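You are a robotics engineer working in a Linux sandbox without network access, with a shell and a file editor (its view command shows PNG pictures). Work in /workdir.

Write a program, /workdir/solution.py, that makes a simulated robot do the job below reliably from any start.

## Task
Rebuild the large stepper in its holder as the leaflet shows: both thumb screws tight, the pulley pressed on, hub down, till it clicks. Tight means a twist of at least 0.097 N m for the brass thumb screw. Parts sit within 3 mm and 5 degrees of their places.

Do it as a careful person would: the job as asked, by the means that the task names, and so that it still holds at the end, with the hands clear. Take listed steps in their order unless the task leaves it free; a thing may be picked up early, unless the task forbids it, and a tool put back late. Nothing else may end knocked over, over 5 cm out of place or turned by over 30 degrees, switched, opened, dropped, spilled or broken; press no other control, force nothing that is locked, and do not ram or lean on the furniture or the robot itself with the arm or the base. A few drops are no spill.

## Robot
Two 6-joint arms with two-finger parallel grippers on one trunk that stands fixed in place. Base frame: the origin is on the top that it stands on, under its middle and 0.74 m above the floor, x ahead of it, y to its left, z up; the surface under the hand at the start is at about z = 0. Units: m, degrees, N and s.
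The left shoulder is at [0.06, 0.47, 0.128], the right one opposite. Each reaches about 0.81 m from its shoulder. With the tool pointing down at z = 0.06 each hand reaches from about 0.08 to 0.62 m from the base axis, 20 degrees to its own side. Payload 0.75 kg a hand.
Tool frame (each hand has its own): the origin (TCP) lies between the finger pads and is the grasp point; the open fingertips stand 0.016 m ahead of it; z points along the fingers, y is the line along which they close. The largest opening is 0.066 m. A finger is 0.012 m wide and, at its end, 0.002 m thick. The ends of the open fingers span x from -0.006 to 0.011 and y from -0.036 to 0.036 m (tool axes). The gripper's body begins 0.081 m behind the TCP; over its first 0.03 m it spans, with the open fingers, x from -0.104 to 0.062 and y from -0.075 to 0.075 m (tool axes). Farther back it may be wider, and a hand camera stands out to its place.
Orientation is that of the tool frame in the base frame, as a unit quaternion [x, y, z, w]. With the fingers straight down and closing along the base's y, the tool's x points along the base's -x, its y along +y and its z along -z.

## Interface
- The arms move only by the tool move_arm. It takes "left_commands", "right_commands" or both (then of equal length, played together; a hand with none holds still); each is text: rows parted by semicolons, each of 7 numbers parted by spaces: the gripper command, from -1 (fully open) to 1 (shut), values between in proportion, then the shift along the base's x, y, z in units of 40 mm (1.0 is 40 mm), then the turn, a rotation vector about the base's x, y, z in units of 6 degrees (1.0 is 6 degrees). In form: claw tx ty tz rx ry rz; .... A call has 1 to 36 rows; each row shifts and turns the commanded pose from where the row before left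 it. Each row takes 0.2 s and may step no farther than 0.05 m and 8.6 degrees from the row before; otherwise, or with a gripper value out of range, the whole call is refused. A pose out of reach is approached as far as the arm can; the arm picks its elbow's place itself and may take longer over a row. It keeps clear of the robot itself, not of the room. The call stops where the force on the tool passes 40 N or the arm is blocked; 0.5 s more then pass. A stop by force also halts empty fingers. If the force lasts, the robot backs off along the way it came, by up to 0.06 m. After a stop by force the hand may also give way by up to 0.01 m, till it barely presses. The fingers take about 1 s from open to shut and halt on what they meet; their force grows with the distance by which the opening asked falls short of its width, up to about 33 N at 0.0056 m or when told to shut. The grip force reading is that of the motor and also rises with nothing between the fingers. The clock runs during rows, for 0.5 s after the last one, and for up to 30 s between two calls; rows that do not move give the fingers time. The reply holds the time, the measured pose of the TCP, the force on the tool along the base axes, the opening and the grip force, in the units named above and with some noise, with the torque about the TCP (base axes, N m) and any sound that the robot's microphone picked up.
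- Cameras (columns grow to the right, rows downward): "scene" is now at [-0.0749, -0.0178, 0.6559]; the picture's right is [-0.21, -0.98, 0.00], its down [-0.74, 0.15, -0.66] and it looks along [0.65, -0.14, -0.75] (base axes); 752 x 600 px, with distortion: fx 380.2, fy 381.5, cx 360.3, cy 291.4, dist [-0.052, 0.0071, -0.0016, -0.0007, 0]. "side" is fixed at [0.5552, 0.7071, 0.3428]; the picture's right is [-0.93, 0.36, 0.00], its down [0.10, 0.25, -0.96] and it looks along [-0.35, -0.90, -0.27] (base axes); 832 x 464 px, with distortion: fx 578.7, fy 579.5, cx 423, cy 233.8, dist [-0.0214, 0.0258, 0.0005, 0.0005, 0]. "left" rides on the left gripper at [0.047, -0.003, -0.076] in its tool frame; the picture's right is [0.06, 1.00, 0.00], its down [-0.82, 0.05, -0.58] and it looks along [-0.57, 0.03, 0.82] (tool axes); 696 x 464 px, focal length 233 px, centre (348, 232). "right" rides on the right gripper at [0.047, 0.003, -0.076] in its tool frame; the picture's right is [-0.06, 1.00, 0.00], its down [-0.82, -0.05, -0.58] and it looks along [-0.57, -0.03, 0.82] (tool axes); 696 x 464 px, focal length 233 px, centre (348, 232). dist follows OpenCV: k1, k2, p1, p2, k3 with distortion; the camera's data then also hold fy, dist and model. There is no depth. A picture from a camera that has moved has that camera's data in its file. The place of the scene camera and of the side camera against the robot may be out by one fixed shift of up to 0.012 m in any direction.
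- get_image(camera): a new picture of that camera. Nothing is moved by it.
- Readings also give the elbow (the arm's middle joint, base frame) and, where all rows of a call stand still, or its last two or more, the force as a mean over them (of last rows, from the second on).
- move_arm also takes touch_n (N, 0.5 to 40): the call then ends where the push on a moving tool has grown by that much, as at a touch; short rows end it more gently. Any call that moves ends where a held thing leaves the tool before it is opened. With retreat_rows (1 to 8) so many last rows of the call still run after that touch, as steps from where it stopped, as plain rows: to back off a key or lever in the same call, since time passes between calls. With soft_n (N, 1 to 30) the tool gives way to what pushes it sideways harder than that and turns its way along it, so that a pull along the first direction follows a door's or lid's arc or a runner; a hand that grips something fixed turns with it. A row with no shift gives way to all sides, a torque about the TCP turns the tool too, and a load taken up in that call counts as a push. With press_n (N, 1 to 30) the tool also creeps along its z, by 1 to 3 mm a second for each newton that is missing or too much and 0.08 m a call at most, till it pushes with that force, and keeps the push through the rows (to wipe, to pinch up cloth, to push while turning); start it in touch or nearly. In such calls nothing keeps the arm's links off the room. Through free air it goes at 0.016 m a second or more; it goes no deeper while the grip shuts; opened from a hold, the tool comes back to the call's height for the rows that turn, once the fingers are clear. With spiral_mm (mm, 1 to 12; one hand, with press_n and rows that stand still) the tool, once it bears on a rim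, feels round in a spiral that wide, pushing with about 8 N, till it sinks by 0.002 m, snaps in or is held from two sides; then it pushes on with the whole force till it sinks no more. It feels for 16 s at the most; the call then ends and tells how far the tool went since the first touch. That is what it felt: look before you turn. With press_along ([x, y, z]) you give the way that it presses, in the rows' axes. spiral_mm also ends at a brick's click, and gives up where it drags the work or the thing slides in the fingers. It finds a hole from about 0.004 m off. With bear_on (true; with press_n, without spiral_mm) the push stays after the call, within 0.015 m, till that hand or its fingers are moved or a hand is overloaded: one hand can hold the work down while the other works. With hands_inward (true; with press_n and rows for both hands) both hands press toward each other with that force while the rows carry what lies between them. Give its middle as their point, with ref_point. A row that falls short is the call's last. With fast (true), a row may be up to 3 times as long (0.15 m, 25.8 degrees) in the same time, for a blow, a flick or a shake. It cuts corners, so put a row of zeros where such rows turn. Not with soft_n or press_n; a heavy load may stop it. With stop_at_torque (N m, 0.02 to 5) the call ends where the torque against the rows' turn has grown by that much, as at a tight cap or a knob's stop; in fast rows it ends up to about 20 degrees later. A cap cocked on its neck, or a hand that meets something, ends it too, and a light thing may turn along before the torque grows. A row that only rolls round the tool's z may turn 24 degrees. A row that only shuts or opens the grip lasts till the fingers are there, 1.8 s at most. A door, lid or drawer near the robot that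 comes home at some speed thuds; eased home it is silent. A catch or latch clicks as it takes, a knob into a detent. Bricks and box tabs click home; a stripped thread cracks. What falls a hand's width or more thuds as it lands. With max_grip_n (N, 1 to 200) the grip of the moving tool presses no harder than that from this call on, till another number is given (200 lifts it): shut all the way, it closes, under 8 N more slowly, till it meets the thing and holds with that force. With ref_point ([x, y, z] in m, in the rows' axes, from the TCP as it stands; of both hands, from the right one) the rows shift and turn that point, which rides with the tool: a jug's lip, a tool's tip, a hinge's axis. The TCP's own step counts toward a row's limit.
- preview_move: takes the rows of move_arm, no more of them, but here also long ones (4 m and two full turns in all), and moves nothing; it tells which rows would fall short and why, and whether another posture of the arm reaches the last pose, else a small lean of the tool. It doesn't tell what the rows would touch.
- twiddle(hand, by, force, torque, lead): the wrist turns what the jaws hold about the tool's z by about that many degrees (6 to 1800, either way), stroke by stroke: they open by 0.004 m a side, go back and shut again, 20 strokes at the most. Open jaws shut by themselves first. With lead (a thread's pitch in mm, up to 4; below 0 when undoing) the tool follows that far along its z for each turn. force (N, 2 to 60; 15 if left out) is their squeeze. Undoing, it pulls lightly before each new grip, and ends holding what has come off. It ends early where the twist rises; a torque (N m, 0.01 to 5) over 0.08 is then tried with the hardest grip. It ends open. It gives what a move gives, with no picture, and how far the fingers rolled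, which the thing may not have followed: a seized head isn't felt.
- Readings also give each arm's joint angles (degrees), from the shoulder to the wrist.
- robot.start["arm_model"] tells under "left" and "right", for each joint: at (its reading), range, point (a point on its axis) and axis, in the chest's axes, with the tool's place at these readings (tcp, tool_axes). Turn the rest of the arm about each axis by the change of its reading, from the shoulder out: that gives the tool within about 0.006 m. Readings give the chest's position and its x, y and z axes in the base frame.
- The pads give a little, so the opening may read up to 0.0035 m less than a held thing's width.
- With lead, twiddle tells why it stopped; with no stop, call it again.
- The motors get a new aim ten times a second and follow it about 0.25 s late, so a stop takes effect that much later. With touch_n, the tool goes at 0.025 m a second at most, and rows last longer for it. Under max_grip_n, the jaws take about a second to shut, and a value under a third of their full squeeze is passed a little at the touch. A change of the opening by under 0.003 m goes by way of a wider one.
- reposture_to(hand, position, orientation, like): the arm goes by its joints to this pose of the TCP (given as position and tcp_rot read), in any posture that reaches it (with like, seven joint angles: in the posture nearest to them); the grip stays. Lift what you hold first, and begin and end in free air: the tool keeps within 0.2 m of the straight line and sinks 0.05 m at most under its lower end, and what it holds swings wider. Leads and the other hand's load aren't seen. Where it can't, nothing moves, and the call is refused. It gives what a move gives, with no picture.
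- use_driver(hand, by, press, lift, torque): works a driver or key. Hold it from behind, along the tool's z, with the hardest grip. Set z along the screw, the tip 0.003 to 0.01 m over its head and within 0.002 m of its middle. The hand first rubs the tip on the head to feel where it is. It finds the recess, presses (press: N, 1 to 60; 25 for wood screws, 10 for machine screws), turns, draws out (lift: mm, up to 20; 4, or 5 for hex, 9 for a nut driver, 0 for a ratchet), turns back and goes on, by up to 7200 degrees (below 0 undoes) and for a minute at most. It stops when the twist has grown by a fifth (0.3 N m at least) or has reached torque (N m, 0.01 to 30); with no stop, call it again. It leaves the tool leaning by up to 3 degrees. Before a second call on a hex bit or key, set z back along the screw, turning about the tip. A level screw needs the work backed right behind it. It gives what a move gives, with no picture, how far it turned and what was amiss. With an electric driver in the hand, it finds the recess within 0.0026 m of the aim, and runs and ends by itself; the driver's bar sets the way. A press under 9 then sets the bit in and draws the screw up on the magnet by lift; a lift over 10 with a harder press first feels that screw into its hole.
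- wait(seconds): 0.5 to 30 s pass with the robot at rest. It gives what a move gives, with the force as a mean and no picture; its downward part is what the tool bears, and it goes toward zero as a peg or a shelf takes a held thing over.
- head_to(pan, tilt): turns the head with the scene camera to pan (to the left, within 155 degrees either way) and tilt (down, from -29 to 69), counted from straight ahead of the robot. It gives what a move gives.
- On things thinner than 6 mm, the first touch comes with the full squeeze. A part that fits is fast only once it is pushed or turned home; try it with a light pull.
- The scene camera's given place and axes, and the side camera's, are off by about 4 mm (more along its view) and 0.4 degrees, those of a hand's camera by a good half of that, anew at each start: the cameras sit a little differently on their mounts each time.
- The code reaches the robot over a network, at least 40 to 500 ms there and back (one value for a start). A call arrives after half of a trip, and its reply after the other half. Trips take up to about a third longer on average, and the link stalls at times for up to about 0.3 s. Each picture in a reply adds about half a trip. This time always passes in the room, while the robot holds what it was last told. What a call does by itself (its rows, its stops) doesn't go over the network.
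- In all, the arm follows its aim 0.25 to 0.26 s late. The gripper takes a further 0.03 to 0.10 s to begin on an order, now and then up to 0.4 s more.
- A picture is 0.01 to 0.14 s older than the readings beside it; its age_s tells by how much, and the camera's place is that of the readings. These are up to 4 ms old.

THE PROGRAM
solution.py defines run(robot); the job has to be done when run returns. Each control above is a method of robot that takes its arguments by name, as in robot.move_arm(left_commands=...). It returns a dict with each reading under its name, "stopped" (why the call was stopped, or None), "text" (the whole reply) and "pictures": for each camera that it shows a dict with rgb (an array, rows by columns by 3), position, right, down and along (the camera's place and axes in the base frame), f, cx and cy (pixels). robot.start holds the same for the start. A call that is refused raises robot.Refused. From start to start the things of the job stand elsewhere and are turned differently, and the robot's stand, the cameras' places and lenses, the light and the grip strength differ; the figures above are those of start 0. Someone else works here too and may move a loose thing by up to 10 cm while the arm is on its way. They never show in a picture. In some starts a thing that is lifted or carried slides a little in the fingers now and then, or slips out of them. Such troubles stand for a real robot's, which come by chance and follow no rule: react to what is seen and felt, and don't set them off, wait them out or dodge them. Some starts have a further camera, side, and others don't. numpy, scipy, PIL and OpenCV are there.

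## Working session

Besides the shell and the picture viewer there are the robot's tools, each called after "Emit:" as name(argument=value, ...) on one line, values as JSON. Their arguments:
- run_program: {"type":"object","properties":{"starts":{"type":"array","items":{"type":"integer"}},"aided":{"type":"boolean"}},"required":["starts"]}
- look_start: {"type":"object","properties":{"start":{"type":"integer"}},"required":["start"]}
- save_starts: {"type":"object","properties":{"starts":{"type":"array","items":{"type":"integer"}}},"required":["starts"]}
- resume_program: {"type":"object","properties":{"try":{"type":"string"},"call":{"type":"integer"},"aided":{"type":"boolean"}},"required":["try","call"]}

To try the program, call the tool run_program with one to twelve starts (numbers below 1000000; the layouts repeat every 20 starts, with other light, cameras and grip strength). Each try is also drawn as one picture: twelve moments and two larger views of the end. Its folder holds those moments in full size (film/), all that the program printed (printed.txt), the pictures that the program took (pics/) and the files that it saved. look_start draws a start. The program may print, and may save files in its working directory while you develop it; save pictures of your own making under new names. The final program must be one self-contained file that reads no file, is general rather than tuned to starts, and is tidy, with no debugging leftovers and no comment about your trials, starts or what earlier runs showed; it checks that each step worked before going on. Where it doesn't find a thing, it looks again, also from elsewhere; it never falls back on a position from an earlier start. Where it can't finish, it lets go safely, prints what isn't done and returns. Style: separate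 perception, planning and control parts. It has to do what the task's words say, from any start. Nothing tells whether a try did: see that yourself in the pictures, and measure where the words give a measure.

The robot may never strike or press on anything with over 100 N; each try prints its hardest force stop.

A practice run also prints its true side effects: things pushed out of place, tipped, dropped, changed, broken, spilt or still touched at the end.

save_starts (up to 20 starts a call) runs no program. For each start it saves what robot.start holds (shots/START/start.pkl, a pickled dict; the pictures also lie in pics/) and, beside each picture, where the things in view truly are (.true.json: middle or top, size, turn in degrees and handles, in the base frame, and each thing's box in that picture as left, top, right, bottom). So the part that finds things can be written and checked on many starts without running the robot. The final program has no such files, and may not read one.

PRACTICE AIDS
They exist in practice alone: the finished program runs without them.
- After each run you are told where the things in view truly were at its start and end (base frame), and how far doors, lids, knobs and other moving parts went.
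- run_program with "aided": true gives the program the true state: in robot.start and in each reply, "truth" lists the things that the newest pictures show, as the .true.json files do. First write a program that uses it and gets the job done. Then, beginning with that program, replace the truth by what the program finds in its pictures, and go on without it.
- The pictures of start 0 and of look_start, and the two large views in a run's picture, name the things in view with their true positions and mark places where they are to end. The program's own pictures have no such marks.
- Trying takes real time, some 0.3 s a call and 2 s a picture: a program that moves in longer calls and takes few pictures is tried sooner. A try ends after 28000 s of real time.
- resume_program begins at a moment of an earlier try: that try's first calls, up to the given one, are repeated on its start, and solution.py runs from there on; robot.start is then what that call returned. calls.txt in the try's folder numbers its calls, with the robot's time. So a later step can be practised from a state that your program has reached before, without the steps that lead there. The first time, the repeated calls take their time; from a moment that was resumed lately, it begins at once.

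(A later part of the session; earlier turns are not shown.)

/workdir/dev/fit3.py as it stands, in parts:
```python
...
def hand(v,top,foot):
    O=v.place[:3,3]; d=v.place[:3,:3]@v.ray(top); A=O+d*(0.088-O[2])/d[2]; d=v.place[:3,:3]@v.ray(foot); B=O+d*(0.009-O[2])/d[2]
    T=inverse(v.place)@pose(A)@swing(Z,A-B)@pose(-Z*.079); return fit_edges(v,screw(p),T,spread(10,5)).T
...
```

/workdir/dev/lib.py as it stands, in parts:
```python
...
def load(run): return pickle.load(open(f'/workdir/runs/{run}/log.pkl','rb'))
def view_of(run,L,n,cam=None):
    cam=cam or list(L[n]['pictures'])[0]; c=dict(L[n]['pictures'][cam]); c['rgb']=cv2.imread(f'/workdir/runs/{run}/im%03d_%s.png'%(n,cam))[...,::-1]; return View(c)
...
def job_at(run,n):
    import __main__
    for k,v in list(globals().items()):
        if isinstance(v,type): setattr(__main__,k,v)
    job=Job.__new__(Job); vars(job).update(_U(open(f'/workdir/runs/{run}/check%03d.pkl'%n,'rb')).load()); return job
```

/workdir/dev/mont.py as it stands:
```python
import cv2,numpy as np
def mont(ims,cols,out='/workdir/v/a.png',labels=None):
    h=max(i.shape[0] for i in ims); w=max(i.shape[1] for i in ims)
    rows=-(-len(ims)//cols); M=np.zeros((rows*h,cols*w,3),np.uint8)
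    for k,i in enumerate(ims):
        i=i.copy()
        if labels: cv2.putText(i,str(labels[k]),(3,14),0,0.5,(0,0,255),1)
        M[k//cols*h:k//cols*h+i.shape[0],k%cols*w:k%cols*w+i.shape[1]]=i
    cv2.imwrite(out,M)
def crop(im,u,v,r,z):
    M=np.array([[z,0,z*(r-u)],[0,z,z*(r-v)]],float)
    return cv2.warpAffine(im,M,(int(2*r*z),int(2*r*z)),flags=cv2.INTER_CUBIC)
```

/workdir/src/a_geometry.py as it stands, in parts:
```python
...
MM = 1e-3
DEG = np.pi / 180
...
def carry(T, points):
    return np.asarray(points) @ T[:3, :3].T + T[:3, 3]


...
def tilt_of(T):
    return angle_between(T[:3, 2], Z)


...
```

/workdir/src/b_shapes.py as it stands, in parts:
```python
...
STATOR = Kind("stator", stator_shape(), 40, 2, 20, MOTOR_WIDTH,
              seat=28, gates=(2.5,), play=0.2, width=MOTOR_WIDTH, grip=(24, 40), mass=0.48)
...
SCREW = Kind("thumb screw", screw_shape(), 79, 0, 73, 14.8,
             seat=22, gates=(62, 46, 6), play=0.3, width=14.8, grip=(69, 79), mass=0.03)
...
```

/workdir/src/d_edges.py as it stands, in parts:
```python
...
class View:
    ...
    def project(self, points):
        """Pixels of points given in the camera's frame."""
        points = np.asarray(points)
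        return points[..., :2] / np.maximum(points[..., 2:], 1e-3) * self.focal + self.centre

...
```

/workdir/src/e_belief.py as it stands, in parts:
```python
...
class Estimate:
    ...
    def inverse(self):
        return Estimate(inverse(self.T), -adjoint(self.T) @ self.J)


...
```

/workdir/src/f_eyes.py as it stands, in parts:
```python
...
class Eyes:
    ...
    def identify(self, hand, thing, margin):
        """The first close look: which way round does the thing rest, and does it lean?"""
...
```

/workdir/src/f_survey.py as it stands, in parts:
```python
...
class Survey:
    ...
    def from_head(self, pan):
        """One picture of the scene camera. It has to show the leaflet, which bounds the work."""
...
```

Emit:
run_program(starts=[441,442,444,446,448,449,453,454,456,457], aided=true)

```text
start 441: the program ran to its end; ended at 299 s after 141 calls; force stops 0; side effects: none; picture: runs/023_start441/film.png
truly, at the start (base frame, m): motor holder middle [0.312, 0.061, 0.009], turned 86.0 degrees; rear end cap middle [0.437, 0.263, 0.018], turned -108.0 degrees; wound stator middle [0.444, 0.177, 0.029], turned 173.0 degrees; toothed rotor middle [0.487, 0.031, 0.043], turned -172.0 degrees; front end cap middle [0.255, -0.222, 0.019], turned -155.0 degrees; brass thumb screw middle [0.4, -0.211, 0.049], turned -97.0 degrees; brass thumb screw middle [0.34, -0.204, 0.049], turned -97.0 degrees; blue belt pulley middle [0.418, 0.088, 0.009], turned -172.0 degrees; large stepper parts board middle [0.37, 0.246, 0.005], turned -99.0 degrees; large stepper parts board middle [0.341, -0.152, 0.022], turned -97.0 degrees; large stepper leaflet middle [0.63, 0.05, 0.133], turned -90.0 degrees
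truly, at the end (base frame, m): motor holder middle [0.312, 0.061, 0.009], turned 86.0 degrees; rear end cap middle [0.372, 0.16, 0.02], turned 137.0 degrees; wound stator middle [0.221, -0.259, 0.028], turned -86.0 degrees; toothed rotor middle [0.422, 0.053, 0.016], turned -104.0 degrees; front end cap middle [0.319, -0.188, 0.037], turned -65.0 degrees; brass thumb screw middle [0.4, -0.211, 0.049], turned -97.0 degrees; brass thumb screw middle [0.252, 0.123, 0.013], turned -155.0 degrees; blue belt pulley middle [0.523, 0.133, 0.009], turned 91.0 degrees; large stepper parts board middle [0.37, 0.246, 0.005], turned -99.0 degrees; large stepper parts board middle [0.342, -0.152, 0.022], turned -97.0 degrees; large stepper leaflet middle [0.63, 0.05, 0.133], turned -90.0 degrees
END left 9 twists [] calls 142 robot 299 s real 379 s cpu 18 s

start 442: the program ran to its end; ended at 289 s after 141 calls; force stops 0; side effects: none; picture: runs/023_start442/film.png
truly, at the start (base frame, m): motor holder middle [0.278, 0.045, 0.009], turned 160.0 degrees; rear end cap middle [0.476, 0.255, 0.015], turned 92.0 degrees; wound stator middle [0.195, 0.273, 0.02], turned -12.0 degrees; toothed rotor middle [0.259, -0.166, 0.052], turned 153.0 degrees; front end cap middle [0.263, -0.081, 0.019], turned -80.0 degrees; brass thumb screw middle [0.42, -0.182, 0.049], turned -90.0 degrees; brass thumb screw middle [0.36, -0.182, 0.049], turned -90.0 degrees; blue belt pulley middle [0.36, -0.116, 0.018], turned 53.0 degrees; large stepper parts board middle [0.355, 0.23, 0.005], turned -90.0 degrees; large stepper parts board middle [0.355, -0.13, 0.022], turned -90.0 degrees; large stepper leaflet middle [0.591, -0.03, 0.133], turned -95.0 degrees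; orange t-shirt middle [0.353, 0.593, 0.048], its own corners (two of the hem, then the upper outer ends) [[0.447, 0.601, 0.008], [0.342, 0.573, 0.006], [0.433, 0.722, 0.016], [0.422, 0.533, 0.005]], the middle of its top edge [0.242, 0.625, 0.009], 12% lying open
truly, at the end (base frame, m): motor holder middle [0.278, 0.045, 0.009], turned 160.0 degrees; rear end cap middle [0.213, 0.158, 0.009], turned -63.0 degrees; wound stator middle [0.336, 0.168, 0.029], turned -63.0 degrees; toothed rotor middle [0.251, -0.077, 0.025], turned 163.0 degrees; front end cap middle [0.275, 0.038, 0.025], turned -21.0 degrees; brass thumb screw middle [0.42, -0.183, 0.049], turned -118.0 degrees; brass thumb screw middle [0.36, -0.182, 0.049], turned -90.0 degrees; blue belt pulley middle [0.179, 0.192, 0.009], turned 121.0 degrees; large stepper parts board middle [0.355, -0.13, 0.022], turned -90.0 degrees; large stepper leaflet middle [0.591, -0.03, 0.133], turned -95.0 degrees; large stepper parts board middle [0.355, 0.229, 0.005], turned -90.0 degrees; orange t-shirt middle [0.353, 0.593, 0.048], its own corners (two of the hem, then the upper outer ends) [[0.447, 0.601, 0.008], [0.342, 0.573, 0.006], [0.433, 0.722, 0.016], [0.422, 0.533, 0.005]], the middle of its top edge [0.242, 0.625, 0.009], 12% lying open; white laundry basket middle [0.455, 0.615, 0.043], turned -90.0 degrees
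END left 9 twists [] calls 142 robot 289 s real 368 s cpu 17 s

start 444: the program ran to its end; ended at 287 s after 128 calls; force stops 0; side effects: none; picture: runs/023_start444/film.png
truly, at the start (base frame, m): motor holder middle [0.377, 0.051, 0.009], turned -95.0 degrees; rear end cap middle [0.267, 0.093, 0.009], turned -175.0 degrees; wound stator middle [0.436, 0.324, 0.028], turned -47.0 degrees; toothed rotor middle [0.306, 0.242, 0.052], turned -176.0 degrees; front end cap middle [0.305, -0.093, 0.019], turned -67.0 degrees; brass thumb screw middle [0.444, -0.202, 0.049], turned -101.0 degrees; brass thumb screw middle [0.385, -0.191, 0.049], turned -101.0 degrees; blue belt pulley middle [0.24, -0.019, 0.009], turned -149.0 degrees; large stepper parts board middle [0.39, -0.139, 0.022], turned -101.0 degrees; large stepper parts board middle [0.353, 0.239, 0.005], turned -94.0 degrees; large stepper leaflet middle [0.625, 0.025, 0.133], turned -90.0 degrees
truly, at the end (base frame, m): motor holder middle [0.377, 0.051, 0.009], turned -95.0 degrees; rear end cap middle [0.245, -0.052, 0.009], turned -107.0 degrees; wound stator middle [0.435, 0.324, 0.028], turned -48.0 degrees; toothed rotor middle [0.306, 0.242, 0.052], turned -176.0 degrees; front end cap middle [0.113, 0.043, 0.01], turned -170.0 degrees; brass thumb screw middle [0.359, 0.034, 0.019], turned -177.0 degrees; brass thumb screw middle [0.385, -0.191, 0.049], turned -101.0 degrees; blue belt pulley middle [0.376, 0.048, 0.021], turned 85.0 degrees; large stepper parts board middle [0.39, -0.139, 0.022], turned -101.0 degrees; large stepper parts board middle [0.353, 0.239, 0.005], turned -94.0 degrees; large stepper leaflet middle [0.625, 0.025, 0.133],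 turned -90.0 degrees
END left 9 twists [] calls 129 robot 287 s real 358 s cpu 26 s

start 446: the program ran to its end; ended at 295 s after 145 calls; force stops 0; side effects: none; picture: runs/023_start446/film.png
truly, at the start (base frame, m): motor holder middle [0.419, -0.038, 0.009], turned -4.0 degrees; rear end cap middle [0.267, 0.201, 0.018], turned -117.0 degrees; wound stator middle [0.435, 0.147, 0.029], turned 107.0 degrees; toothed rotor middle [0.223, -0.026, 0.043], turned -42.0 degrees; front end cap middle [0.154, -0.244, 0.01], turned 123.0 degrees; brass thumb screw middle [0.425, -0.306, 0.049], turned -91.0 degrees; brass thumb screw middle [0.365, -0.305, 0.049], turned -91.0 degrees; blue belt pulley middle [0.231, -0.288, 0.009], turned -71.0 degrees; large stepper parts board middle [0.361, -0.253, 0.022], turned -91.0 degrees; large stepper parts board middle [0.338, 0.144, 0.005], turned -90.0 degrees; large stepper leaflet middle [0.612, -0.103, 0.133], turned -89.0 degrees
truly, at the end (base frame, m): motor holder middle [0.419, -0.038, 0.009], turned -4.0 degrees; rear end cap middle [0.289, 0.163, 0.018], turned -110.0 degrees; wound stator middle [0.42, -0.038, 0.032], turned -4.0 degrees; toothed rotor middle [0.42, -0.038, 0.055], turned -43.0 degrees; front end cap middle [0.322, 0.016, 0.015], turned -60.0 degrees; brass thumb screw middle [0.425, -0.306, 0.049], turned -91.0 degrees; brass thumb screw middle [0.439, 0.021, 0.013], turned 51.0 degrees; blue belt pulley middle [0.39, -0.108, 0.009], turned -106.0 degrees; large stepper parts board middle [0.338, 0.144, 0.005], turned -90.0 degrees; large stepper leaflet middle [0.612, -0.103, 0.133], turned -89.0 degrees; large stepper parts board middle [0.361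, -0.253, 0.022], turned -91.0 degrees
END left 9 twists [] calls 146 robot 294 s real 366 s cpu 18 s

start 448: the program ran to its end; ended at 279 s after 144 calls; force stops 0; side effects: none; picture: runs/023_start448/film.png
truly, at the start (base frame, m): motor holder middle [0.392, 0.042, 0.009], turned -86.0 degrees; rear end cap middle [0.228, 0.01, 0.009], turned -179.0 degrees; wound stator middle [0.422, 0.256, 0.029], turned -114.0 degrees; toothed rotor middle [0.324, -0.257, 0.043], turned 86.0 degrees; front end cap middle [0.473, -0.285, 0.01], turned 56.0 degrees; brass thumb screw middle [0.42, -0.182, 0.049], turned -90.0 degrees; brass thumb screw middle [0.36, -0.182, 0.049], turned -90.0 degrees; blue belt pulley middle [0.449, -0.099, 0.018], turned -133.0 degrees; large stepper parts board middle [0.355, -0.13, 0.022], turned -90.0 degrees; large stepper parts board middle [0.34, 0.225, 0.005], turned -82.0 degrees; large stepper leaflet middle [0.619, 0.091, 0.133], turned -94.0 degrees
truly, at the end (base frame, m): motor holder middle [0.392, 0.042, 0.009], turned -86.0 degrees; rear end cap middle [0.264, 0.0, 0.009], turned -168.0 degrees; wound stator middle [0.075, 0.159, 0.028], turned 8.0 degrees; toothed rotor middle [0.393, 0.041, 0.075], turned 147.0 degrees; front end cap middle [0.392, 0.042, 0.022], turned -86.0 degrees; brass thumb screw middle [0.418, -0.182, 0.049], turned -88.0 degrees; brass thumb screw middle [0.416, 0.035, 0.061], turned -9.0 degrees; blue belt pulley middle [0.364, -0.119, 0.018], turned -100.0 degrees; large stepper leaflet middle [0.619, 0.091, 0.133], turned -94.0 degrees; large stepper parts board middle [0.351, -0.132, 0.022], turned -88.0 degrees; large stepper parts board middle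 [0.34, 0.225, 0.005], turned -82.0 degrees
END left 9 twists [] calls 145 robot 279 s real 355 s cpu 18 s

start 449: the program ran to its end; ended at 340 s after 139 calls; force stops 0; side effects: none; picture: runs/023_start449/film.png
truly, at the start (base frame, m): motor holder middle [0.36, 0.046, 0.009], turned 23.0 degrees; rear end cap middle [0.4, 0.325, 0.018], turned -174.0 degrees; wound stator middle [0.209, 0.09, 0.02], turned -95.0 degrees; toothed rotor middle [0.236, -0.153, 0.043], turned -173.0 degrees; front end cap middle [0.463, -0.304, 0.01], turned -126.0 degrees; brass thumb screw middle [0.42, -0.182, 0.049], turned -90.0 degrees; brass thumb screw middle [0.36, -0.182, 0.049], turned -90.0 degrees; blue belt pulley middle [0.275, 0.176, 0.018], turned -177.0 degrees; large stepper parts board middle [0.355, -0.13, 0.022], turned -90.0 degrees; large stepper leaflet middle [0.579, 0.071, 0.133], turned -91.0 degrees; large stepper parts board middle [0.341, 0.256, 0.005], turned -82.0 degrees
truly, at the end (base frame, m): motor holder middle [0.36, 0.046, 0.009], turned 23.0 degrees; rear end cap middle [0.235, 0.149, 0.014], turned 78.0 degrees; wound stator middle [0.209, 0.09, 0.02], turned -95.0 degrees; toothed rotor middle [0.292, -0.132, 0.025], turned -180.0 degrees; front end cap middle [0.36, 0.046, 0.022], turned -157.0 degrees; brass thumb screw middle [0.431, -0.034, 0.005], turned 56.0 degrees; brass thumb screw middle [0.36, -0.182, 0.049], turned -90.0 degrees; blue belt pulley middle [0.474, 0.213, 0.011], turned 180.0 degrees; large stepper parts board middle [0.355, -0.13, 0.022], turned -90.0 degrees; large stepper leaflet middle [0.579, 0.071, 0.133], turned -91.0 degrees; large stepper parts board middle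 [0.341, 0.257, 0.005], turned -82.0 degrees; orange t-shirt middle [0.353, 0.593, 0.048], its own corners (two of the hem, then the upper outer ends) [[0.447, 0.601, 0.008], [0.342, 0.573, 0.006], [0.433, 0.722, 0.016], [0.422, 0.533, 0.005]], the middle of its top edge [0.242, 0.625, 0.009], 12% lying open; white laundry basket middle [0.455, 0.615, 0.043], turned -90.0 degrees
END left 9 twists [] calls 140 robot 339 s real 408 s cpu 21 s

start 453: the program ran to its end; ended at 262 s after 135 calls; force stops 0; side effects: none; picture: runs/023_start453/film.png
truly, at the start (base frame, m): motor holder middle [0.308, 0.058, 0.009], turned -175.0 degrees; rear end cap middle [0.379, 0.172, 0.018], turned -105.0 degrees; wound stator middle [0.43, 0.308, 0.027], turned -6.0 degrees; toothed rotor middle [0.492, 0.213, 0.043], turned -121.0 degrees; front end cap middle [0.394, -0.274, 0.01], turned -42.0 degrees; brass thumb screw middle [0.42, -0.182, 0.049], turned -90.0 degrees; brass thumb screw middle [0.36, -0.182, 0.049], turned -90.0 degrees; blue belt pulley middle [0.141, 0.083, 0.009], turned 26.0 degrees; large stepper parts board middle [0.337, 0.225, 0.005], turned -92.0 degrees; large stepper parts board middle [0.355, -0.13, 0.022], turned -90.0 degrees; large stepper leaflet middle [0.63, 0.05, 0.133], turned -90.0 degrees
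truly, at the end (base frame, m): motor holder middle [0.245, 0.046, 0.009], turned -176.0 degrees; rear end cap middle [0.377, 0.009, 0.009], turned -61.0 degrees; wound stator middle [0.293, 0.129, 0.034], turned 91.0 degrees; toothed rotor middle [0.396, 0.147, 0.052], turned -128.0 degrees; front end cap middle [0.328, -0.138, 0.019], turned 108.0 degrees; brass thumb screw middle [0.42, -0.182, 0.049], turned -90.0 degrees; brass thumb screw middle [0.109, 0.108, 0.005], turned 75.0 degrees; blue belt pulley middle [0.315, 0.6, -0.729], turned -113.0 degrees; large stepper parts board middle [0.337, 0.226, 0.005], turned -92.0 degrees; large stepper parts board middle [0.355, -0.13, 0.022], turned -90.0 degrees
END left 9 twists [] calls 136 robot 262 s real 337 s cpu 17 s

start 454: the program ran to its end; ended at 312 s after 138 calls; force stops 0; side effects: none; picture: runs/023_start454/film.png
truly, at the start (base frame, m): motor holder middle [0.34, 0.045, 0.009], turned -94.0 degrees; rear end cap middle [0.225, 0.244, 0.018], turned -113.0 degrees; wound stator middle [0.376, 0.176, 0.029], turned -173.0 degrees; toothed rotor middle [0.369, -0.063, 0.052], turned -51.0 degrees; front end cap middle [0.141, 0.011, 0.01], turned -3.0 degrees; brass thumb screw middle [0.366, -0.18, 0.049], turned -85.0 degrees; brass thumb screw middle [0.306, -0.185, 0.049], turned -85.0 degrees; blue belt pulley middle [0.271, -0.219, 0.018], turned 132.0 degrees; large stepper parts board middle [0.318, 0.24, 0.005], turned -95.0 degrees; large stepper leaflet middle [0.577, 0.057, 0.133], turned -88.0 degrees; orange t-shirt middle [0.303, 0.592, 0.048], its own corners (two of the hem, then the upper outer ends) [[0.397, 0.601, 0.008], [0.293, 0.573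, 0.006], [0.384, 0.721, 0.016], [0.372, 0.533, 0.005]], the middle of its top edge [0.193, 0.625, 0.009], 12% lying open; large stepper parts board middle [0.297, -0.134, 0.022], turned -85.0 degrees; white laundry basket middle [0.405, 0.615, 0.043], turned -90.0 degrees; green t-shirt middle [0.511, 0.621, 0.05], its own corners (two of the hem, then the upper outer ends) [[0.413, 0.664, 0.006], [0.445, 0.645, 0.005], [0.414, 0.581, 0.034], [0.415, 0.596, 0.008]], the middle of its top edge [0.57, 0.6, 0.082], 13% lying open
truly, at the end (base frame, m): motor holder middle [0.34, 0.045, 0.009], turned -94.0 degrees; rear end cap middle [0.361, 0.049, 0.026], turned -56.0 degrees; wound stator middle [0.129, 0.181, 0.02], turned 9.0 degrees; toothed rotor middle [0.244, -0.005, 0.015], turned -52.0 degrees; front end cap middle [0.224, 0.044, 0.01], turned 100.0 degrees; brass thumb screw middle [0.366, -0.18, 0.049], turned -85.0 degrees; brass thumb screw middle [0.316, -0.025, 0.005], turned 101.0 degrees; blue belt pulley middle [0.304, -0.038, 0.014], turned -14.0 degrees; large stepper parts board middle [0.297, -0.134, 0.022], turned -85.0 degrees; large stepper leaflet middle [0.577, 0.057, 0.133], turned -88.0 degrees; large stepper parts board middle [0.318, 0.24, 0.005], turned -95.0 degrees; orange t-shirt middle [0.303, 0.592, 0.048], its own corners (two of the hem, then the upper outer ends) [[0.397, 0.601, 0.008], [0.293, 0.573, 0.006], [0.384, 0.721, 0.016], [0.372, 0.533, 0.005]], the middle of its top edge [0.193, 0.625, 0.009], 12% lying open; white laundry basket middle [0.405, 0.615, 0.043], turned -90.0 degrees; green t-shirt middle [0.511, 0.621, 0.05], its own corners (two of the hem, then the upper outer ends) [[0.413, 0.664, 0.006], [0.445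, 0.645, 0.005], [0.414, 0.581, 0.034], [0.415, 0.596, 0.008]], the middle of its top edge [0.57, 0.6, 0.082], 13% lying open
END left 9 twists [] calls 139 robot 311 s real 384 s cpu 19 s

start 456: the program ran to its end; ended at 328 s after 146 calls; force stops 0; side effects: none; picture: runs/023_start456/film.png
truly, at the start (base frame, m): motor holder middle [0.403, 0.047, 0.009], turned -105.0 degrees; rear end cap middle [0.278, 0.249, 0.018], turned 91.0 degrees; wound stator middle [0.277, 0.093, 0.02], turned -93.0 degrees; toothed rotor middle [0.412, -0.288, 0.043], turned -85.0 degrees; front end cap middle [0.19, 0.075, 0.01], turned -136.0 degrees; brass thumb screw middle [0.42, -0.182, 0.049], turned -90.0 degrees; brass thumb screw middle [0.36, -0.182, 0.049], turned -90.0 degrees; blue belt pulley middle [0.499, 0.063, 0.009], turned 172.0 degrees; large stepper parts board middle [0.355, -0.13, 0.022], turned -90.0 degrees; large stepper parts board middle [0.363, 0.231, 0.005], turned -87.0 degrees; large stepper leaflet middle [0.625, 0.017, 0.133], turned -90.0 degrees
truly, at the end (base frame, m): motor holder middle [0.403, 0.047, 0.009], turned -105.0 degrees; rear end cap middle [0.492, 0.151, 0.014], turned -49.0 degrees; wound stator middle [0.162, -0.101, 0.02], turned -28.0 degrees; toothed rotor middle [0.4, 0.048, 0.055], turned -85.0 degrees; front end cap middle [0.492, 0.008, 0.01], turned 93.0 degrees; brass thumb screw middle [0.35, 0.02, 0.018], turned -107.0 degrees; brass thumb screw middle [0.36, -0.182, 0.049], turned -90.0 degrees; blue belt pulley middle [0.249, 0.156, 0.013], turned 32.0 degrees; large stepper parts board middle [0.355, -0.13, 0.022], turned -90.0 degrees; large stepper parts board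 middle [0.362, 0.231, 0.005], turned -87.0 degrees; large stepper leaflet middle [0.625, 0.017, 0.133], turned -90.0 degrees
END left 9 twists [] calls 147 robot 328 s real 407 s cpu 18 s

start 457: the program ran to its end; ended at 267 s after 129 calls; force stops 0; side effects: none; picture: runs/023_start457/film.png
truly, at the start (base frame, m): motor holder middle [0.447, 0.048, 0.009], turned -102.0 degrees; rear end cap middle [0.171, 0.258, 0.009], turned 175.0 degrees; wound stator middle [0.415, 0.289, 0.029], turned 52.0 degrees; toothed rotor middle [0.299, 0.063, 0.043], turned 6.0 degrees; front end cap middle [0.224, 0.109, 0.01], turned 94.0 degrees; brass thumb screw middle [0.42, -0.182, 0.049], turned -90.0 degrees; brass thumb screw middle [0.36, -0.182, 0.049], turned -90.0 degrees; blue belt pulley middle [0.241, -0.287, 0.009], turned -160.0 degrees; large stepper parts board middle [0.384, 0.235, 0.005], turned -84.0 degrees; large stepper parts board middle [0.355, -0.13, 0.022], turned -90.0 degrees; large stepper leaflet middle [0.632, 0.041, 0.133], turned -90.0 degrees; orange t-shirt middle [0.353, 0.593, 0.048], its own corners (two of the hem, then the upper outer ends) [[0.447, 0.601, 0.008], [0.342, 0.573, 0.006], [0.433, 0.722, 0.016], [0.422, 0.533, 0.005]], the middle of its top edge [0.242, 0.625, 0.009], 12% lying open; white laundry basket middle [0.455, 0.615, 0.043], turned -90.0 degrees; green t-shirt middle [0.561, 0.621, 0.05], its own corners (two of the hem, then the upper outer ends) [[0.463, 0.664, 0.006], [0.495, 0.646, 0.005], [0.464, 0.581, 0.034], [0.465, 0.596, 0.008]], the middle of its top edge [0.62, 0.6, 0.082], 13% lying open
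truly, at the end (base frame, m): motor holder middle [0.447, 0.048, 0.009], turned -102.0 degrees; rear end cap middle [0.198, 0.231, 0.009], turned -176.0 degrees; wound stator middle [0.31, -0.079, 0.037], turned -67.0 degrees; toothed rotor middle [0.303, 0.075, 0.016], turned 79.0 degrees; front end cap middle [0.447, 0.048, 0.022], turned 79.0 degrees; brass thumb screw middle [0.42, -0.182, 0.049], turned -90.0 degrees; brass thumb screw middle [0.342, 0.027, 0.005], turned -50.0 degrees; blue belt pulley middle [0.241, -0.287, 0.009], turned -160.0 degrees; large stepper parts board middle [0.355, -0.13, 0.022], turned -90.0 degrees; large stepper parts board middle [0.384, 0.236, 0.005], turned -84.0 degrees; large stepper leaflet middle [0.632, 0.041, 0.133], turned -90.0 degrees
END left 9 twists [] calls 130 robot 267 s real 345 s cpu 23 s
```

```bash
cd /workdir; for d in runs/023_*; do echo $(basename $d); grep -h " X landed\| X failed\|Traceback" $d/trace.txt | cut -c11-170; done
```

```text
023_start441
 X landed rear end cap from [0.31 0.06 0.04] tilt 0 ([0.372, 0.16, 0.02], 2, 137.0)
 X landed front end cap from [ 0.32 -0.19  0.14] tilt 85 ([0.315, -0.188, 0.037], 90, -65.0)
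 X landed stator from [ 0.27 -0.2   0.15] tilt 66 ([0.221, -0.259, 0.028], 90, -86.0)
 X landed pulley from [0.38 0.1  0.14] tilt 76 ([0.523, 0.133, 0.009], 0, 91.0)
 X landed rotor from [0.3  0.06 0.12] tilt 1 ([0.422, 0.053, 0.016], 90, -104.0)
 X landed thumb screw from [0.29 0.09 0.17] tilt 0 ([0.252, 0.123, 0.013], 97, -155.0)
023_start442
 X landed rear end cap from [0.27 0.23 0.14] tilt 77 ([0.213, 0.158, 0.009], 180, -63.0)
 X landed front end cap from [0.28 0.05 0.14] tilt 0 ([0.275, 0.038, 0.025], 6, -21.0)
 X landed stator from [0.31 0.2  0.15] tilt 74 ([0.336, 0.168, 0.029], 0, -63.0)
 X landed pulley from [0.2  0.19 0.15] tilt 84 ([0.179, 0.192, 0.009], 0, 121.0)
 X landed rotor from [0.28 0.05 0.12] tilt 1 ([0.251, -0.077, 0.025], 90, 163.0)
 X landed thumb screw from [0.25 0.04 0.18] tilt 0 ([0.42, -0.183, 0.049], 2, -118.0)
023_start444
 X landed rear end cap from [ 0.23 -0.06  0.14] tilt 69 ([0.246, -0.052, 0.009], 0, -107.0)
 X landed front end cap from [ 0.19 -0.09  0.15] tilt 82 ([0.113, 0.043, 0.01], 0, -170.0)
 X failed the left arm was stopped: stopped in row 7 (left hand): the held thing left the tool; the commanded pose is now the measured one
 X landed pulley from [0.39 0.05 0.14] tilt 1 ([0.375, 0.053, 0.021], 0, 82.0)
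 X failed the rotor isn't where it was seen
 X landed thumb screw from [0.4  0.03 0.17] tilt 0 ([0.359, 0.034, 0.019], 90, -177.0)
023_start446
 X landed rear end cap from [ 0.43 -0.05  0.05] tilt 1 ([0.289, 0.163, 0.018], 0, -110.0)
 X landed front end cap from [0.29 0.07 0.15] tilt 85 ([0.322, 0.016, 0.015], 170, -60.0)
 X landed stator from [ 0.42 -0.04  0.07] tilt 1 ([0.42, -0.038, 0.032], 0, -4.0)
 X landed pulley from [ 0.43 -0.04  0.14] tilt 0 ([0.39, -0.108, 0.009], 180, -106.0)
 X landed rotor from [ 0.43 -0.04  0.12] tilt 0 ([0.42, -0.038, 0.055], 0, -43.0)
 X landed thumb screw from [ 0.45 -0.02  0.17] tilt 0 ([0.439, 0.021, 0.013], 98, 51.0)
023_start448
 X landed rear end cap from [0.4  0.04 0.05] tilt 0 ([0.264, 0.0, 0.009], 0, -168.0)
 X landed front end cap from [0.39 0.04 0.13] tilt 0 ([0.392, 0.042, 0.022], 0, -86.0)
 X landed stator from [0.23 0.12 0.15] tilt 76 ([0.075, 0.159, 0.028], 90, 8.0)
 X landed pulley from [0.39 0.04 0.14] tilt 0 ([0.364, -0.119, 0.018], 0, -100.0)
 X landed rotor from [0.39 0.04 0.12] tilt 0 ([0.393, 0.041, 0.075], 0, 147.0)
 X landed thumb screw from [0.41 0.02 0.17] tilt 0 ([0.416, 0.035, 0.061], 22, -9.0)
023_start449
 X landed rear end cap from [0.2  0.18 0.14] tilt 68 ([0.235, 0.149, 0.014], 168, 78.0)
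 X landed front end cap from [0.36 0.05 0.14] tilt 0 ([0.36, 0.047, 0.022], 0, -157.0)
 X failed the stator has slid in the fingers
 X landed pulley from [0.45 0.06 0.15] tilt 74 ([0.474, 0.213, 0.011], 90, 180.0)
 X landed rotor from [0.36 0.05 0.12] tilt 0 ([0.292, -0.132, 0.025], 90, -180.0)
 X landed thumb screw from [0.37 0.08 0.18] tilt 0 ([0.431, -0.034, 0.005], 85, 56.0)
023_start453
 X landed rear end cap from [0.38 0.12 0.14] tilt 68 ([0.377, 0.009, 0.009], 180, -61.0)
 X landed front end cap from [0.26 0.05 0.14] tilt 1 ([0.328, -0.138, 0.019], 180, 108.0)
 X landed stator from [0.25 0.24 0.14] tilt 69 ([0.293, 0.129, 0.034], 91, 91.0)
 X landed pulley from [0.25 0.25 0.15] tilt 67 ([0.31, 0.59, -0.729], 90, -113.0)
 X landed rotor from [0.26 0.05 0.12] tilt 1 ([0.396, 0.147, 0.052], 0, -128.0)
 X landed thumb screw from [0.24 0.03 0.17] tilt 1 ([0.109, 0.108, 0.005], 85, 75.0)
023_start454
 X landed rear end cap from [0.37 0.02 0.14] tilt 69 ([0.36, 0.048, 0.026], 0, -55.0)
 X landed front end cap from [0.34 0.04 0.13] tilt 0 ([0.264, 0.037, 0.017], 17, 73.0)
 X landed stator from [0.21 0.14 0.14] tilt 67 ([0.129, 0.181, 0.02], 180, 9.0)
 X landed pulley from [0.34 0.05 0.13] tilt 1 ([0.305, -0.034, 0.013], 26, -19.0)
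 X landed rotor from [0.34 0.05 0.12] tilt 0 ([0.244, -0.005, 0.015], 101, -52.0)
 X landed thumb screw from [0.36 0.02 0.17] tilt 0 ([0.316, -0.025, 0.005], 85, 101.0)
023_start456
 X landed rear end cap from [0.34 0.24 0.14] tilt 68 ([0.492, 0.151, 0.014], 168, -49.0)
 X landed front end cap from [0.43 0.01 0.15] tilt 73 ([0.492, 0.008, 0.01], 0, 93.0)
 X landed stator from [ 0.24 -0.17  0.16] tilt 74 ([0.162, -0.101, 0.02], 180, -28.0)
 X landed pulley from [0.33 0.17 0.14] tilt 80 ([0.249, 0.156, 0.013], 27, 32.0)
 X landed rotor from [0.41 0.05 0.12] tilt 0 ([0.4, 0.048, 0.055], 0, -85.0)
 X landed thumb screw from [0.42 0.02 0.17] tilt 0 ([0.35, 0.02, 0.018], 105, -107.0)
023_start457
 X landed rear end cap from [0.45 0.05 0.05] tilt 0 ([0.198, 0.231, 0.009], 0, -176.0)
 X landed front end cap from [0.45 0.05 0.14] tilt 1 ([0.449, 0.047, 0.023], 3, 77.0)
 X landed stator from [ 0.33 -0.08  0.15] tilt 76 ([0.31, -0.079, 0.037], 90, -67.0)
 X failed the pulley isn't where it should be
 X landed rotor from [0.44 0.04 0.12] tilt 0 ([0.302, 0.068, 0.016], 90, 79.0)
 X landed thumb screw from [0.46 0.02 0.18] tilt 1 ([0.342, 0.027, 0.005], 85, -50.0)
```

```bash
cd /workdir && cat > dev/drops.py <<'E'
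from lib import *
def drops():
    for d in sorted(glob.glob('/workdir/runs/023_*')):
        run=d.split('/')[-1]; L,D=load(run)
        for e in D:
            if 'drop' in e: yield run,L,e
if __name__=='__main__':
    ims=[];lab=[]
    for run,L,e in drops():
        t=e['truth']
        if t and t['tilt']>45 and e['drop'] in sys.argv[1].split(',') and e['views']:
            n,h,C,T,o=e['views'][-1]; v=view_of(run,L,n); p=v.project(carry(inverse(C),t['centre']))
            ims.append(crop(v.rgb[...,::-1].astype(np.uint8),*p,70,2.4)); lab.append('%s %s %d'%(run[-3:],e['drop'][:6],t['tilt']))
    mont(ims,5,labels=lab)
E
cd dev && python drops.py "rear end cap,front end cap,stator,pulley"
```

```text
(no output)
```

View /workdir/v/a.png

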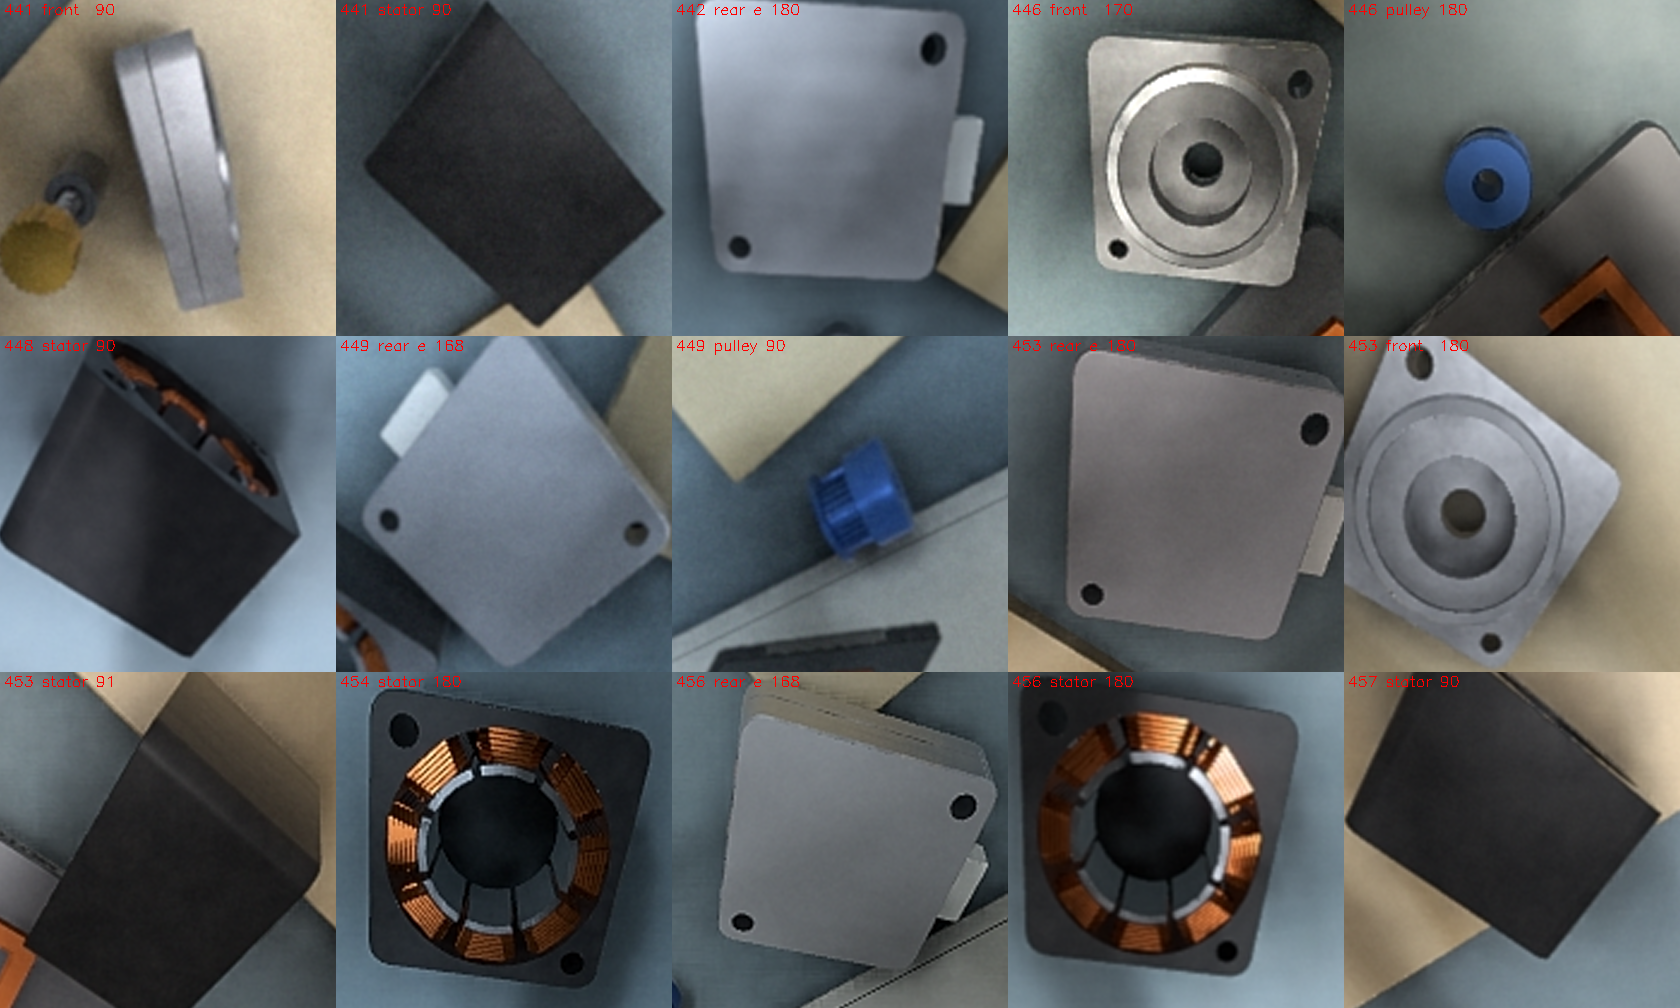

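```bash
cd /workdir && cat > dev/droptest.py <<'E'
import os; os.environ['OMP_NUM_THREADS']='1'; os.environ['OPENBLAS_NUM_THREADS']='1'
from drops import *
from multiprocessing import Pool
cv2.setNumThreads(1)
class Stub:
    def __init__(s,run,L): s.run,s.L,s.n=run,L,None
    def head_to(s,**k): pass
    def get_image(s,camera):
        c=dict(s.L[s.n]['pictures'][camera]); c['rgb']=cv2.imread(f'/workdir/runs/{s.run}/im%03d_%s.png'%(s.n,camera))[...,::-1]; return {'pictures':{camera:c}}
def setup(run,L,e):
    job=job_at(run,e['check']); st=Stub(run,L); job.robot=job.eyes.robot=job.survey.robot=st
    for t in job.things: t.strayed=not t.found
    thing=next(t for t in job.things if t.kind.name==e['drop'])
    return job,st,thing
def one(a):
    run,k=a; L,D=load(run); e=[x for x in D if 'drop' in x][k]; t=e['truth']
    if not t or t['centre'][2]<0: return None
    job,st,thing=setup(run,L,e); t0=time.process_time()
    st.n=e['check']; job.survey.from_head(0); t1=time.process_time()
    mid=lambda: carry(thing.T,Z*thing.kind.height/2*MM)
    if thing.kind is SCREW and job.screws[1].found and (not thing.found or np.linalg.norm(carry(job.screws[1].T,Z*.04)-t['centre'])<np.linalg.norm(mid()-t['centre'])): thing=job.screws[1]
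    s='%s.%d %-6s true %s t%3d | '%(run[-3:],k,e['drop'][:6],np.round(np.array(t['centre'])*1e3).astype(int),t['tilt'])
    if not thing.found: return 0,s+'NOT FOUND'
    d=(mid()-t['centre'])/MM; s+='seen d%s t%3.0f g%d '%(np.round(d).astype(int),tilt_of(thing.T)/DEG,len(thing.guises))
    if np.linalg.norm(d[:2])>35: return 0,s+'WRONG PLACE'
    if not e['views']: return 1,s
    n,h,*_=e['views'][-1]; hand=next(x for x in job.hands if x.name==h); hand.opening=.066; st.n=n
    r=job.eyes.identify(hand,thing,0.02); d=(mid()-t['centre'])/MM; tilt=tilt_of(thing.T)/DEG
    want=min(t['tilt'],180-t['tilt']) if thing.kind is STATOR else t['tilt']; tilt=min(tilt,180-tilt) if thing.kind is STATOR else tilt
    ok=r and thing.identified and abs(tilt-want)<8 and np.linalg.norm(d)<9
    return (2 if ok else 1),s+'| %s d%s t%3.0f %s cpu %.0f+%.0f %s'%(r,np.round(d).astype(int),tilt,np.sort(getattr(job.eyes,'merits',[]))[::-1][:3],t1-t0,time.process_time()-t1,'ok' if ok else 'FALSE' if r else 'unsure')
if __name__=='__main__':
    jobs=[]; cnt=Counter()
    for run,L,e in drops(): jobs.append((run,cnt[run],e['drop'])); cnt[run]+=1
    sel=[a for a in sys.argv[1:] if a!='-v']
    jobs=[j[:2] for j in sorted(jobs,key=lambda j:j[2]) if not sel or any(x in j[2] or x=='%s.%d'%(j[0][-3:],j[1]) for x in sel)]
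    res=[r for r in Pool(os.cpu_count()).map(one,jobs,1) if r]
    for c,s in res:
        if c<2 or '-v' in sys.argv: print(s)
    print(Counter(c for c,s in res))
E
sed -i 's|^for _f in sorted(glob.glob(./workdir/src/\*.py.)): exec(compile(open(_f).read(),|for _f in sorted(glob.glob("/workdir/src/*.py")): exec(compile(open(_f).read().replace("best = int(np.argmax(merits))","best = int(np.argmax(merits)); self.merits = merits"),|' dev/lib.py; head -3 dev/lib.py; nproc; cd dev; time python droptest.py
```

```text
import sys,glob,pickle,json,time; sys.path.insert(0,'/workdir/dev')
for _f in sorted(glob.glob("/workdir/src/*.py")): exec(compile(open(_f).read().replace("best = int(np.argmax(merits))","best = int(np.argmax(merits)); self.merits = merits"),_f,'exec'))
from mont import *
2
441.1 front  true [ 315 -188   37] t 90 | seen d[224  62 -22] t  1 g0 WRONG PLACE
446.1 front  true [322  16  15] t170 | seen d[ 4 -1  0] t  5 g0 | True d[ 6  1 -4] t 10 [0.67 0.44] cpu 3+1 FALSE
453.1 front  true [ 328 -138   19] t180 | seen d[ 47 140  -4] t  0 g0 WRONG PLACE
441.3 pulley true [523 133   9] t  0 | seen d[-13   5   5] t  0 g1 | True d[-8  7  1] t  2 [0.85 0.34] cpu 3+0 FALSE
444.2 pulley true [375  53  21] t  0 | seen d[16  0 -7] t  0 g1 | True d[10  0 -1] t  3 [0.82 0.3 ] cpu 3+0 FALSE
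446.3 pulley true [ 390 -108    9] t180 | seen d[1 1 5] t  0 g2 | True d[ 6 -2 -2] t  1 [0.76 0.45 0.43] cpu 3+0 FALSE
449.2 pulley true [474 213  11] t 90 | seen d[-3  3  3] t  0 g2 | True d[1 4 2] t101 [0.6  0.53 0.44] cpu 3+1 FALSE
454.3 pulley true [305 -34  13] t 26 | seen d[-2  4  1] t  0 g1 | False d[-2  4  1] t  0 [0.54 0.5 ] cpu 3+0 unsure
456.3 pulley true [249 156  13] t 27 | seen d[-1 -1  1] t  0 g2 | True d[ 1 -1 -4] t  3 [0.78 0.42 0.39] cpu 3+0 FALSE
442.0 rear e true [213 158   9] t180 | seen d[-6  2  5] t  0 g0 | True d[-5  2  4] t  1 [0.58 0.54 0.44] cpu 3+1 FALSE
444.0 rear e true [246 -52   9] t  0 | seen d[ 9 -5  5] t  0 g0 | True d[11 -4  3] t  4 [0.86 0.8  0.65] cpu 3+1 FALSE
446.0 rear e true [289 163  18] t  0 | seen d[12 -3 -4] t  1 g0 | True d[12 -3 -5] t  3 [0.82 0.79 0.67] cpu 3+0 FALSE
449.0 rear e true [235 149  14] t168 | seen d[5 1 0] t  3 g0 | True d[3 0 2] t 12 [0.56 0.53 0.47] cpu 3+1 FALSE
453.0 rear e true [377   9   9] t180 | seen d[1 1 5] t  0 g0 | True d[1 1 3] t  1 [0.58 0.53 0.4 ] cpu 3+1 FALSE
456.0 rear e true [492 151  14] t168 | seen d[6 1 0] t  4 g0 | True d[2 0 3] t 11 [0.57 0.54 0.42] cpu 3+1 FALSE
441.4 rotor  true [422  53  16] t 90 | seen d[-9 -1 31] t  0 g2 | False d[-9 -1 31] t  0 [0.54 0.33 0.3 ] cpu 2+1 unsure
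442.4 rotor  true [251 -77  25] t 90 | NOT FOUND
446.4 rotor  true [420 -38  55] t  0 | NOT FOUND
448.4 rotor  true [393  41  75] t  0 | seen d[-300  130  -55] t 91 g3 WRONG PLACE
454.4 rotor  true [244  -5  15] t101 | seen d[21  2  4] t 97 g3 | False d[21  2  4] t 97 [0.41 0.41 0.37] cpu 3+1 unsure
456.4 rotor  true [400  48  55] t  0 | NOT FOUND
457.3 rotor  true [302  68  16] t 90 | seen d[-11   1   5] t 88 g2 | True d[22 -5  0] t 87 [0.62 0.58 0.43] cpu 4+1 FALSE
441.2 stator true [ 221 -259   28] t 90 | seen d[333 424  -3] t  2 g0 WRONG PLACE
446.2 stator true [420 -38  32] t  0 | seen d[128  38  -7] t  3 g0 WRONG PLACE
448.2 stator true [ 75 159  28] t 90 | NOT FOUND
453.2 stator true [293 129  34] t 91 | seen d[ -9   0 -10] t  2 g0 | False d[ -9   0 -10] t  2 [0.27 0.24] cpu 4+0 unsure
457.2 stator true [310 -79  37] t 90 | seen d[ -9  -8 -12] t  1 g0 | False d[ -9  -8 -12] t  1 [0.4  0.38] cpu 4+3 unsure
441.5 thumb  true [252 123  13] t 97 | seen d[ 148 -330   31] t  0 g1 WRONG PLACE
444.3 thumb  true [359  34  19] t 90 | seen d[  36 -228   25] t  0 g2 WRONG PLACE
446.5 thumb  true [439  21  13] t 98 | seen d[  -4 -331   31] t  0 g0 WRONG PLACE
448.5 thumb  true [416  35  61] t 22 | seen d[  8  12 -17] t  0 g2 | False d[  8  12 -17] t  0 [0.4  0.36 0.27] cpu 3+1 unsure
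449.4 thumb  true [431 -34   5] t 85 | seen d[ -64 -148   39] t  0 g1 WRONG PLACE
454.5 thumb  true [316 -25   5] t 85 | seen d[-5  1  4] t 84 g2 | True d[-33  33   9] t 95 [0.7  0.65 0.36] cpu 3+0 FALSE
456.5 thumb  true [350  20  18] t105 | seen d[ 4  1 -9] t 86 g3 | True d[ 5  0 -8] t 91 [0.71 0.53 0.47] cpu 3+1 FALSE
457.4 thumb  true [342  27   5] t 85 | seen d[-12   1   6] t 88 g2 | True d[-9  1  5] t 90 [0.59 0.49 0.37] cpu 3+1 FALSE
Counter({1: 22, 2: 20, 0: 13})
real	1m42.736s
user	3m17.285s
sys	0m2.829s
```

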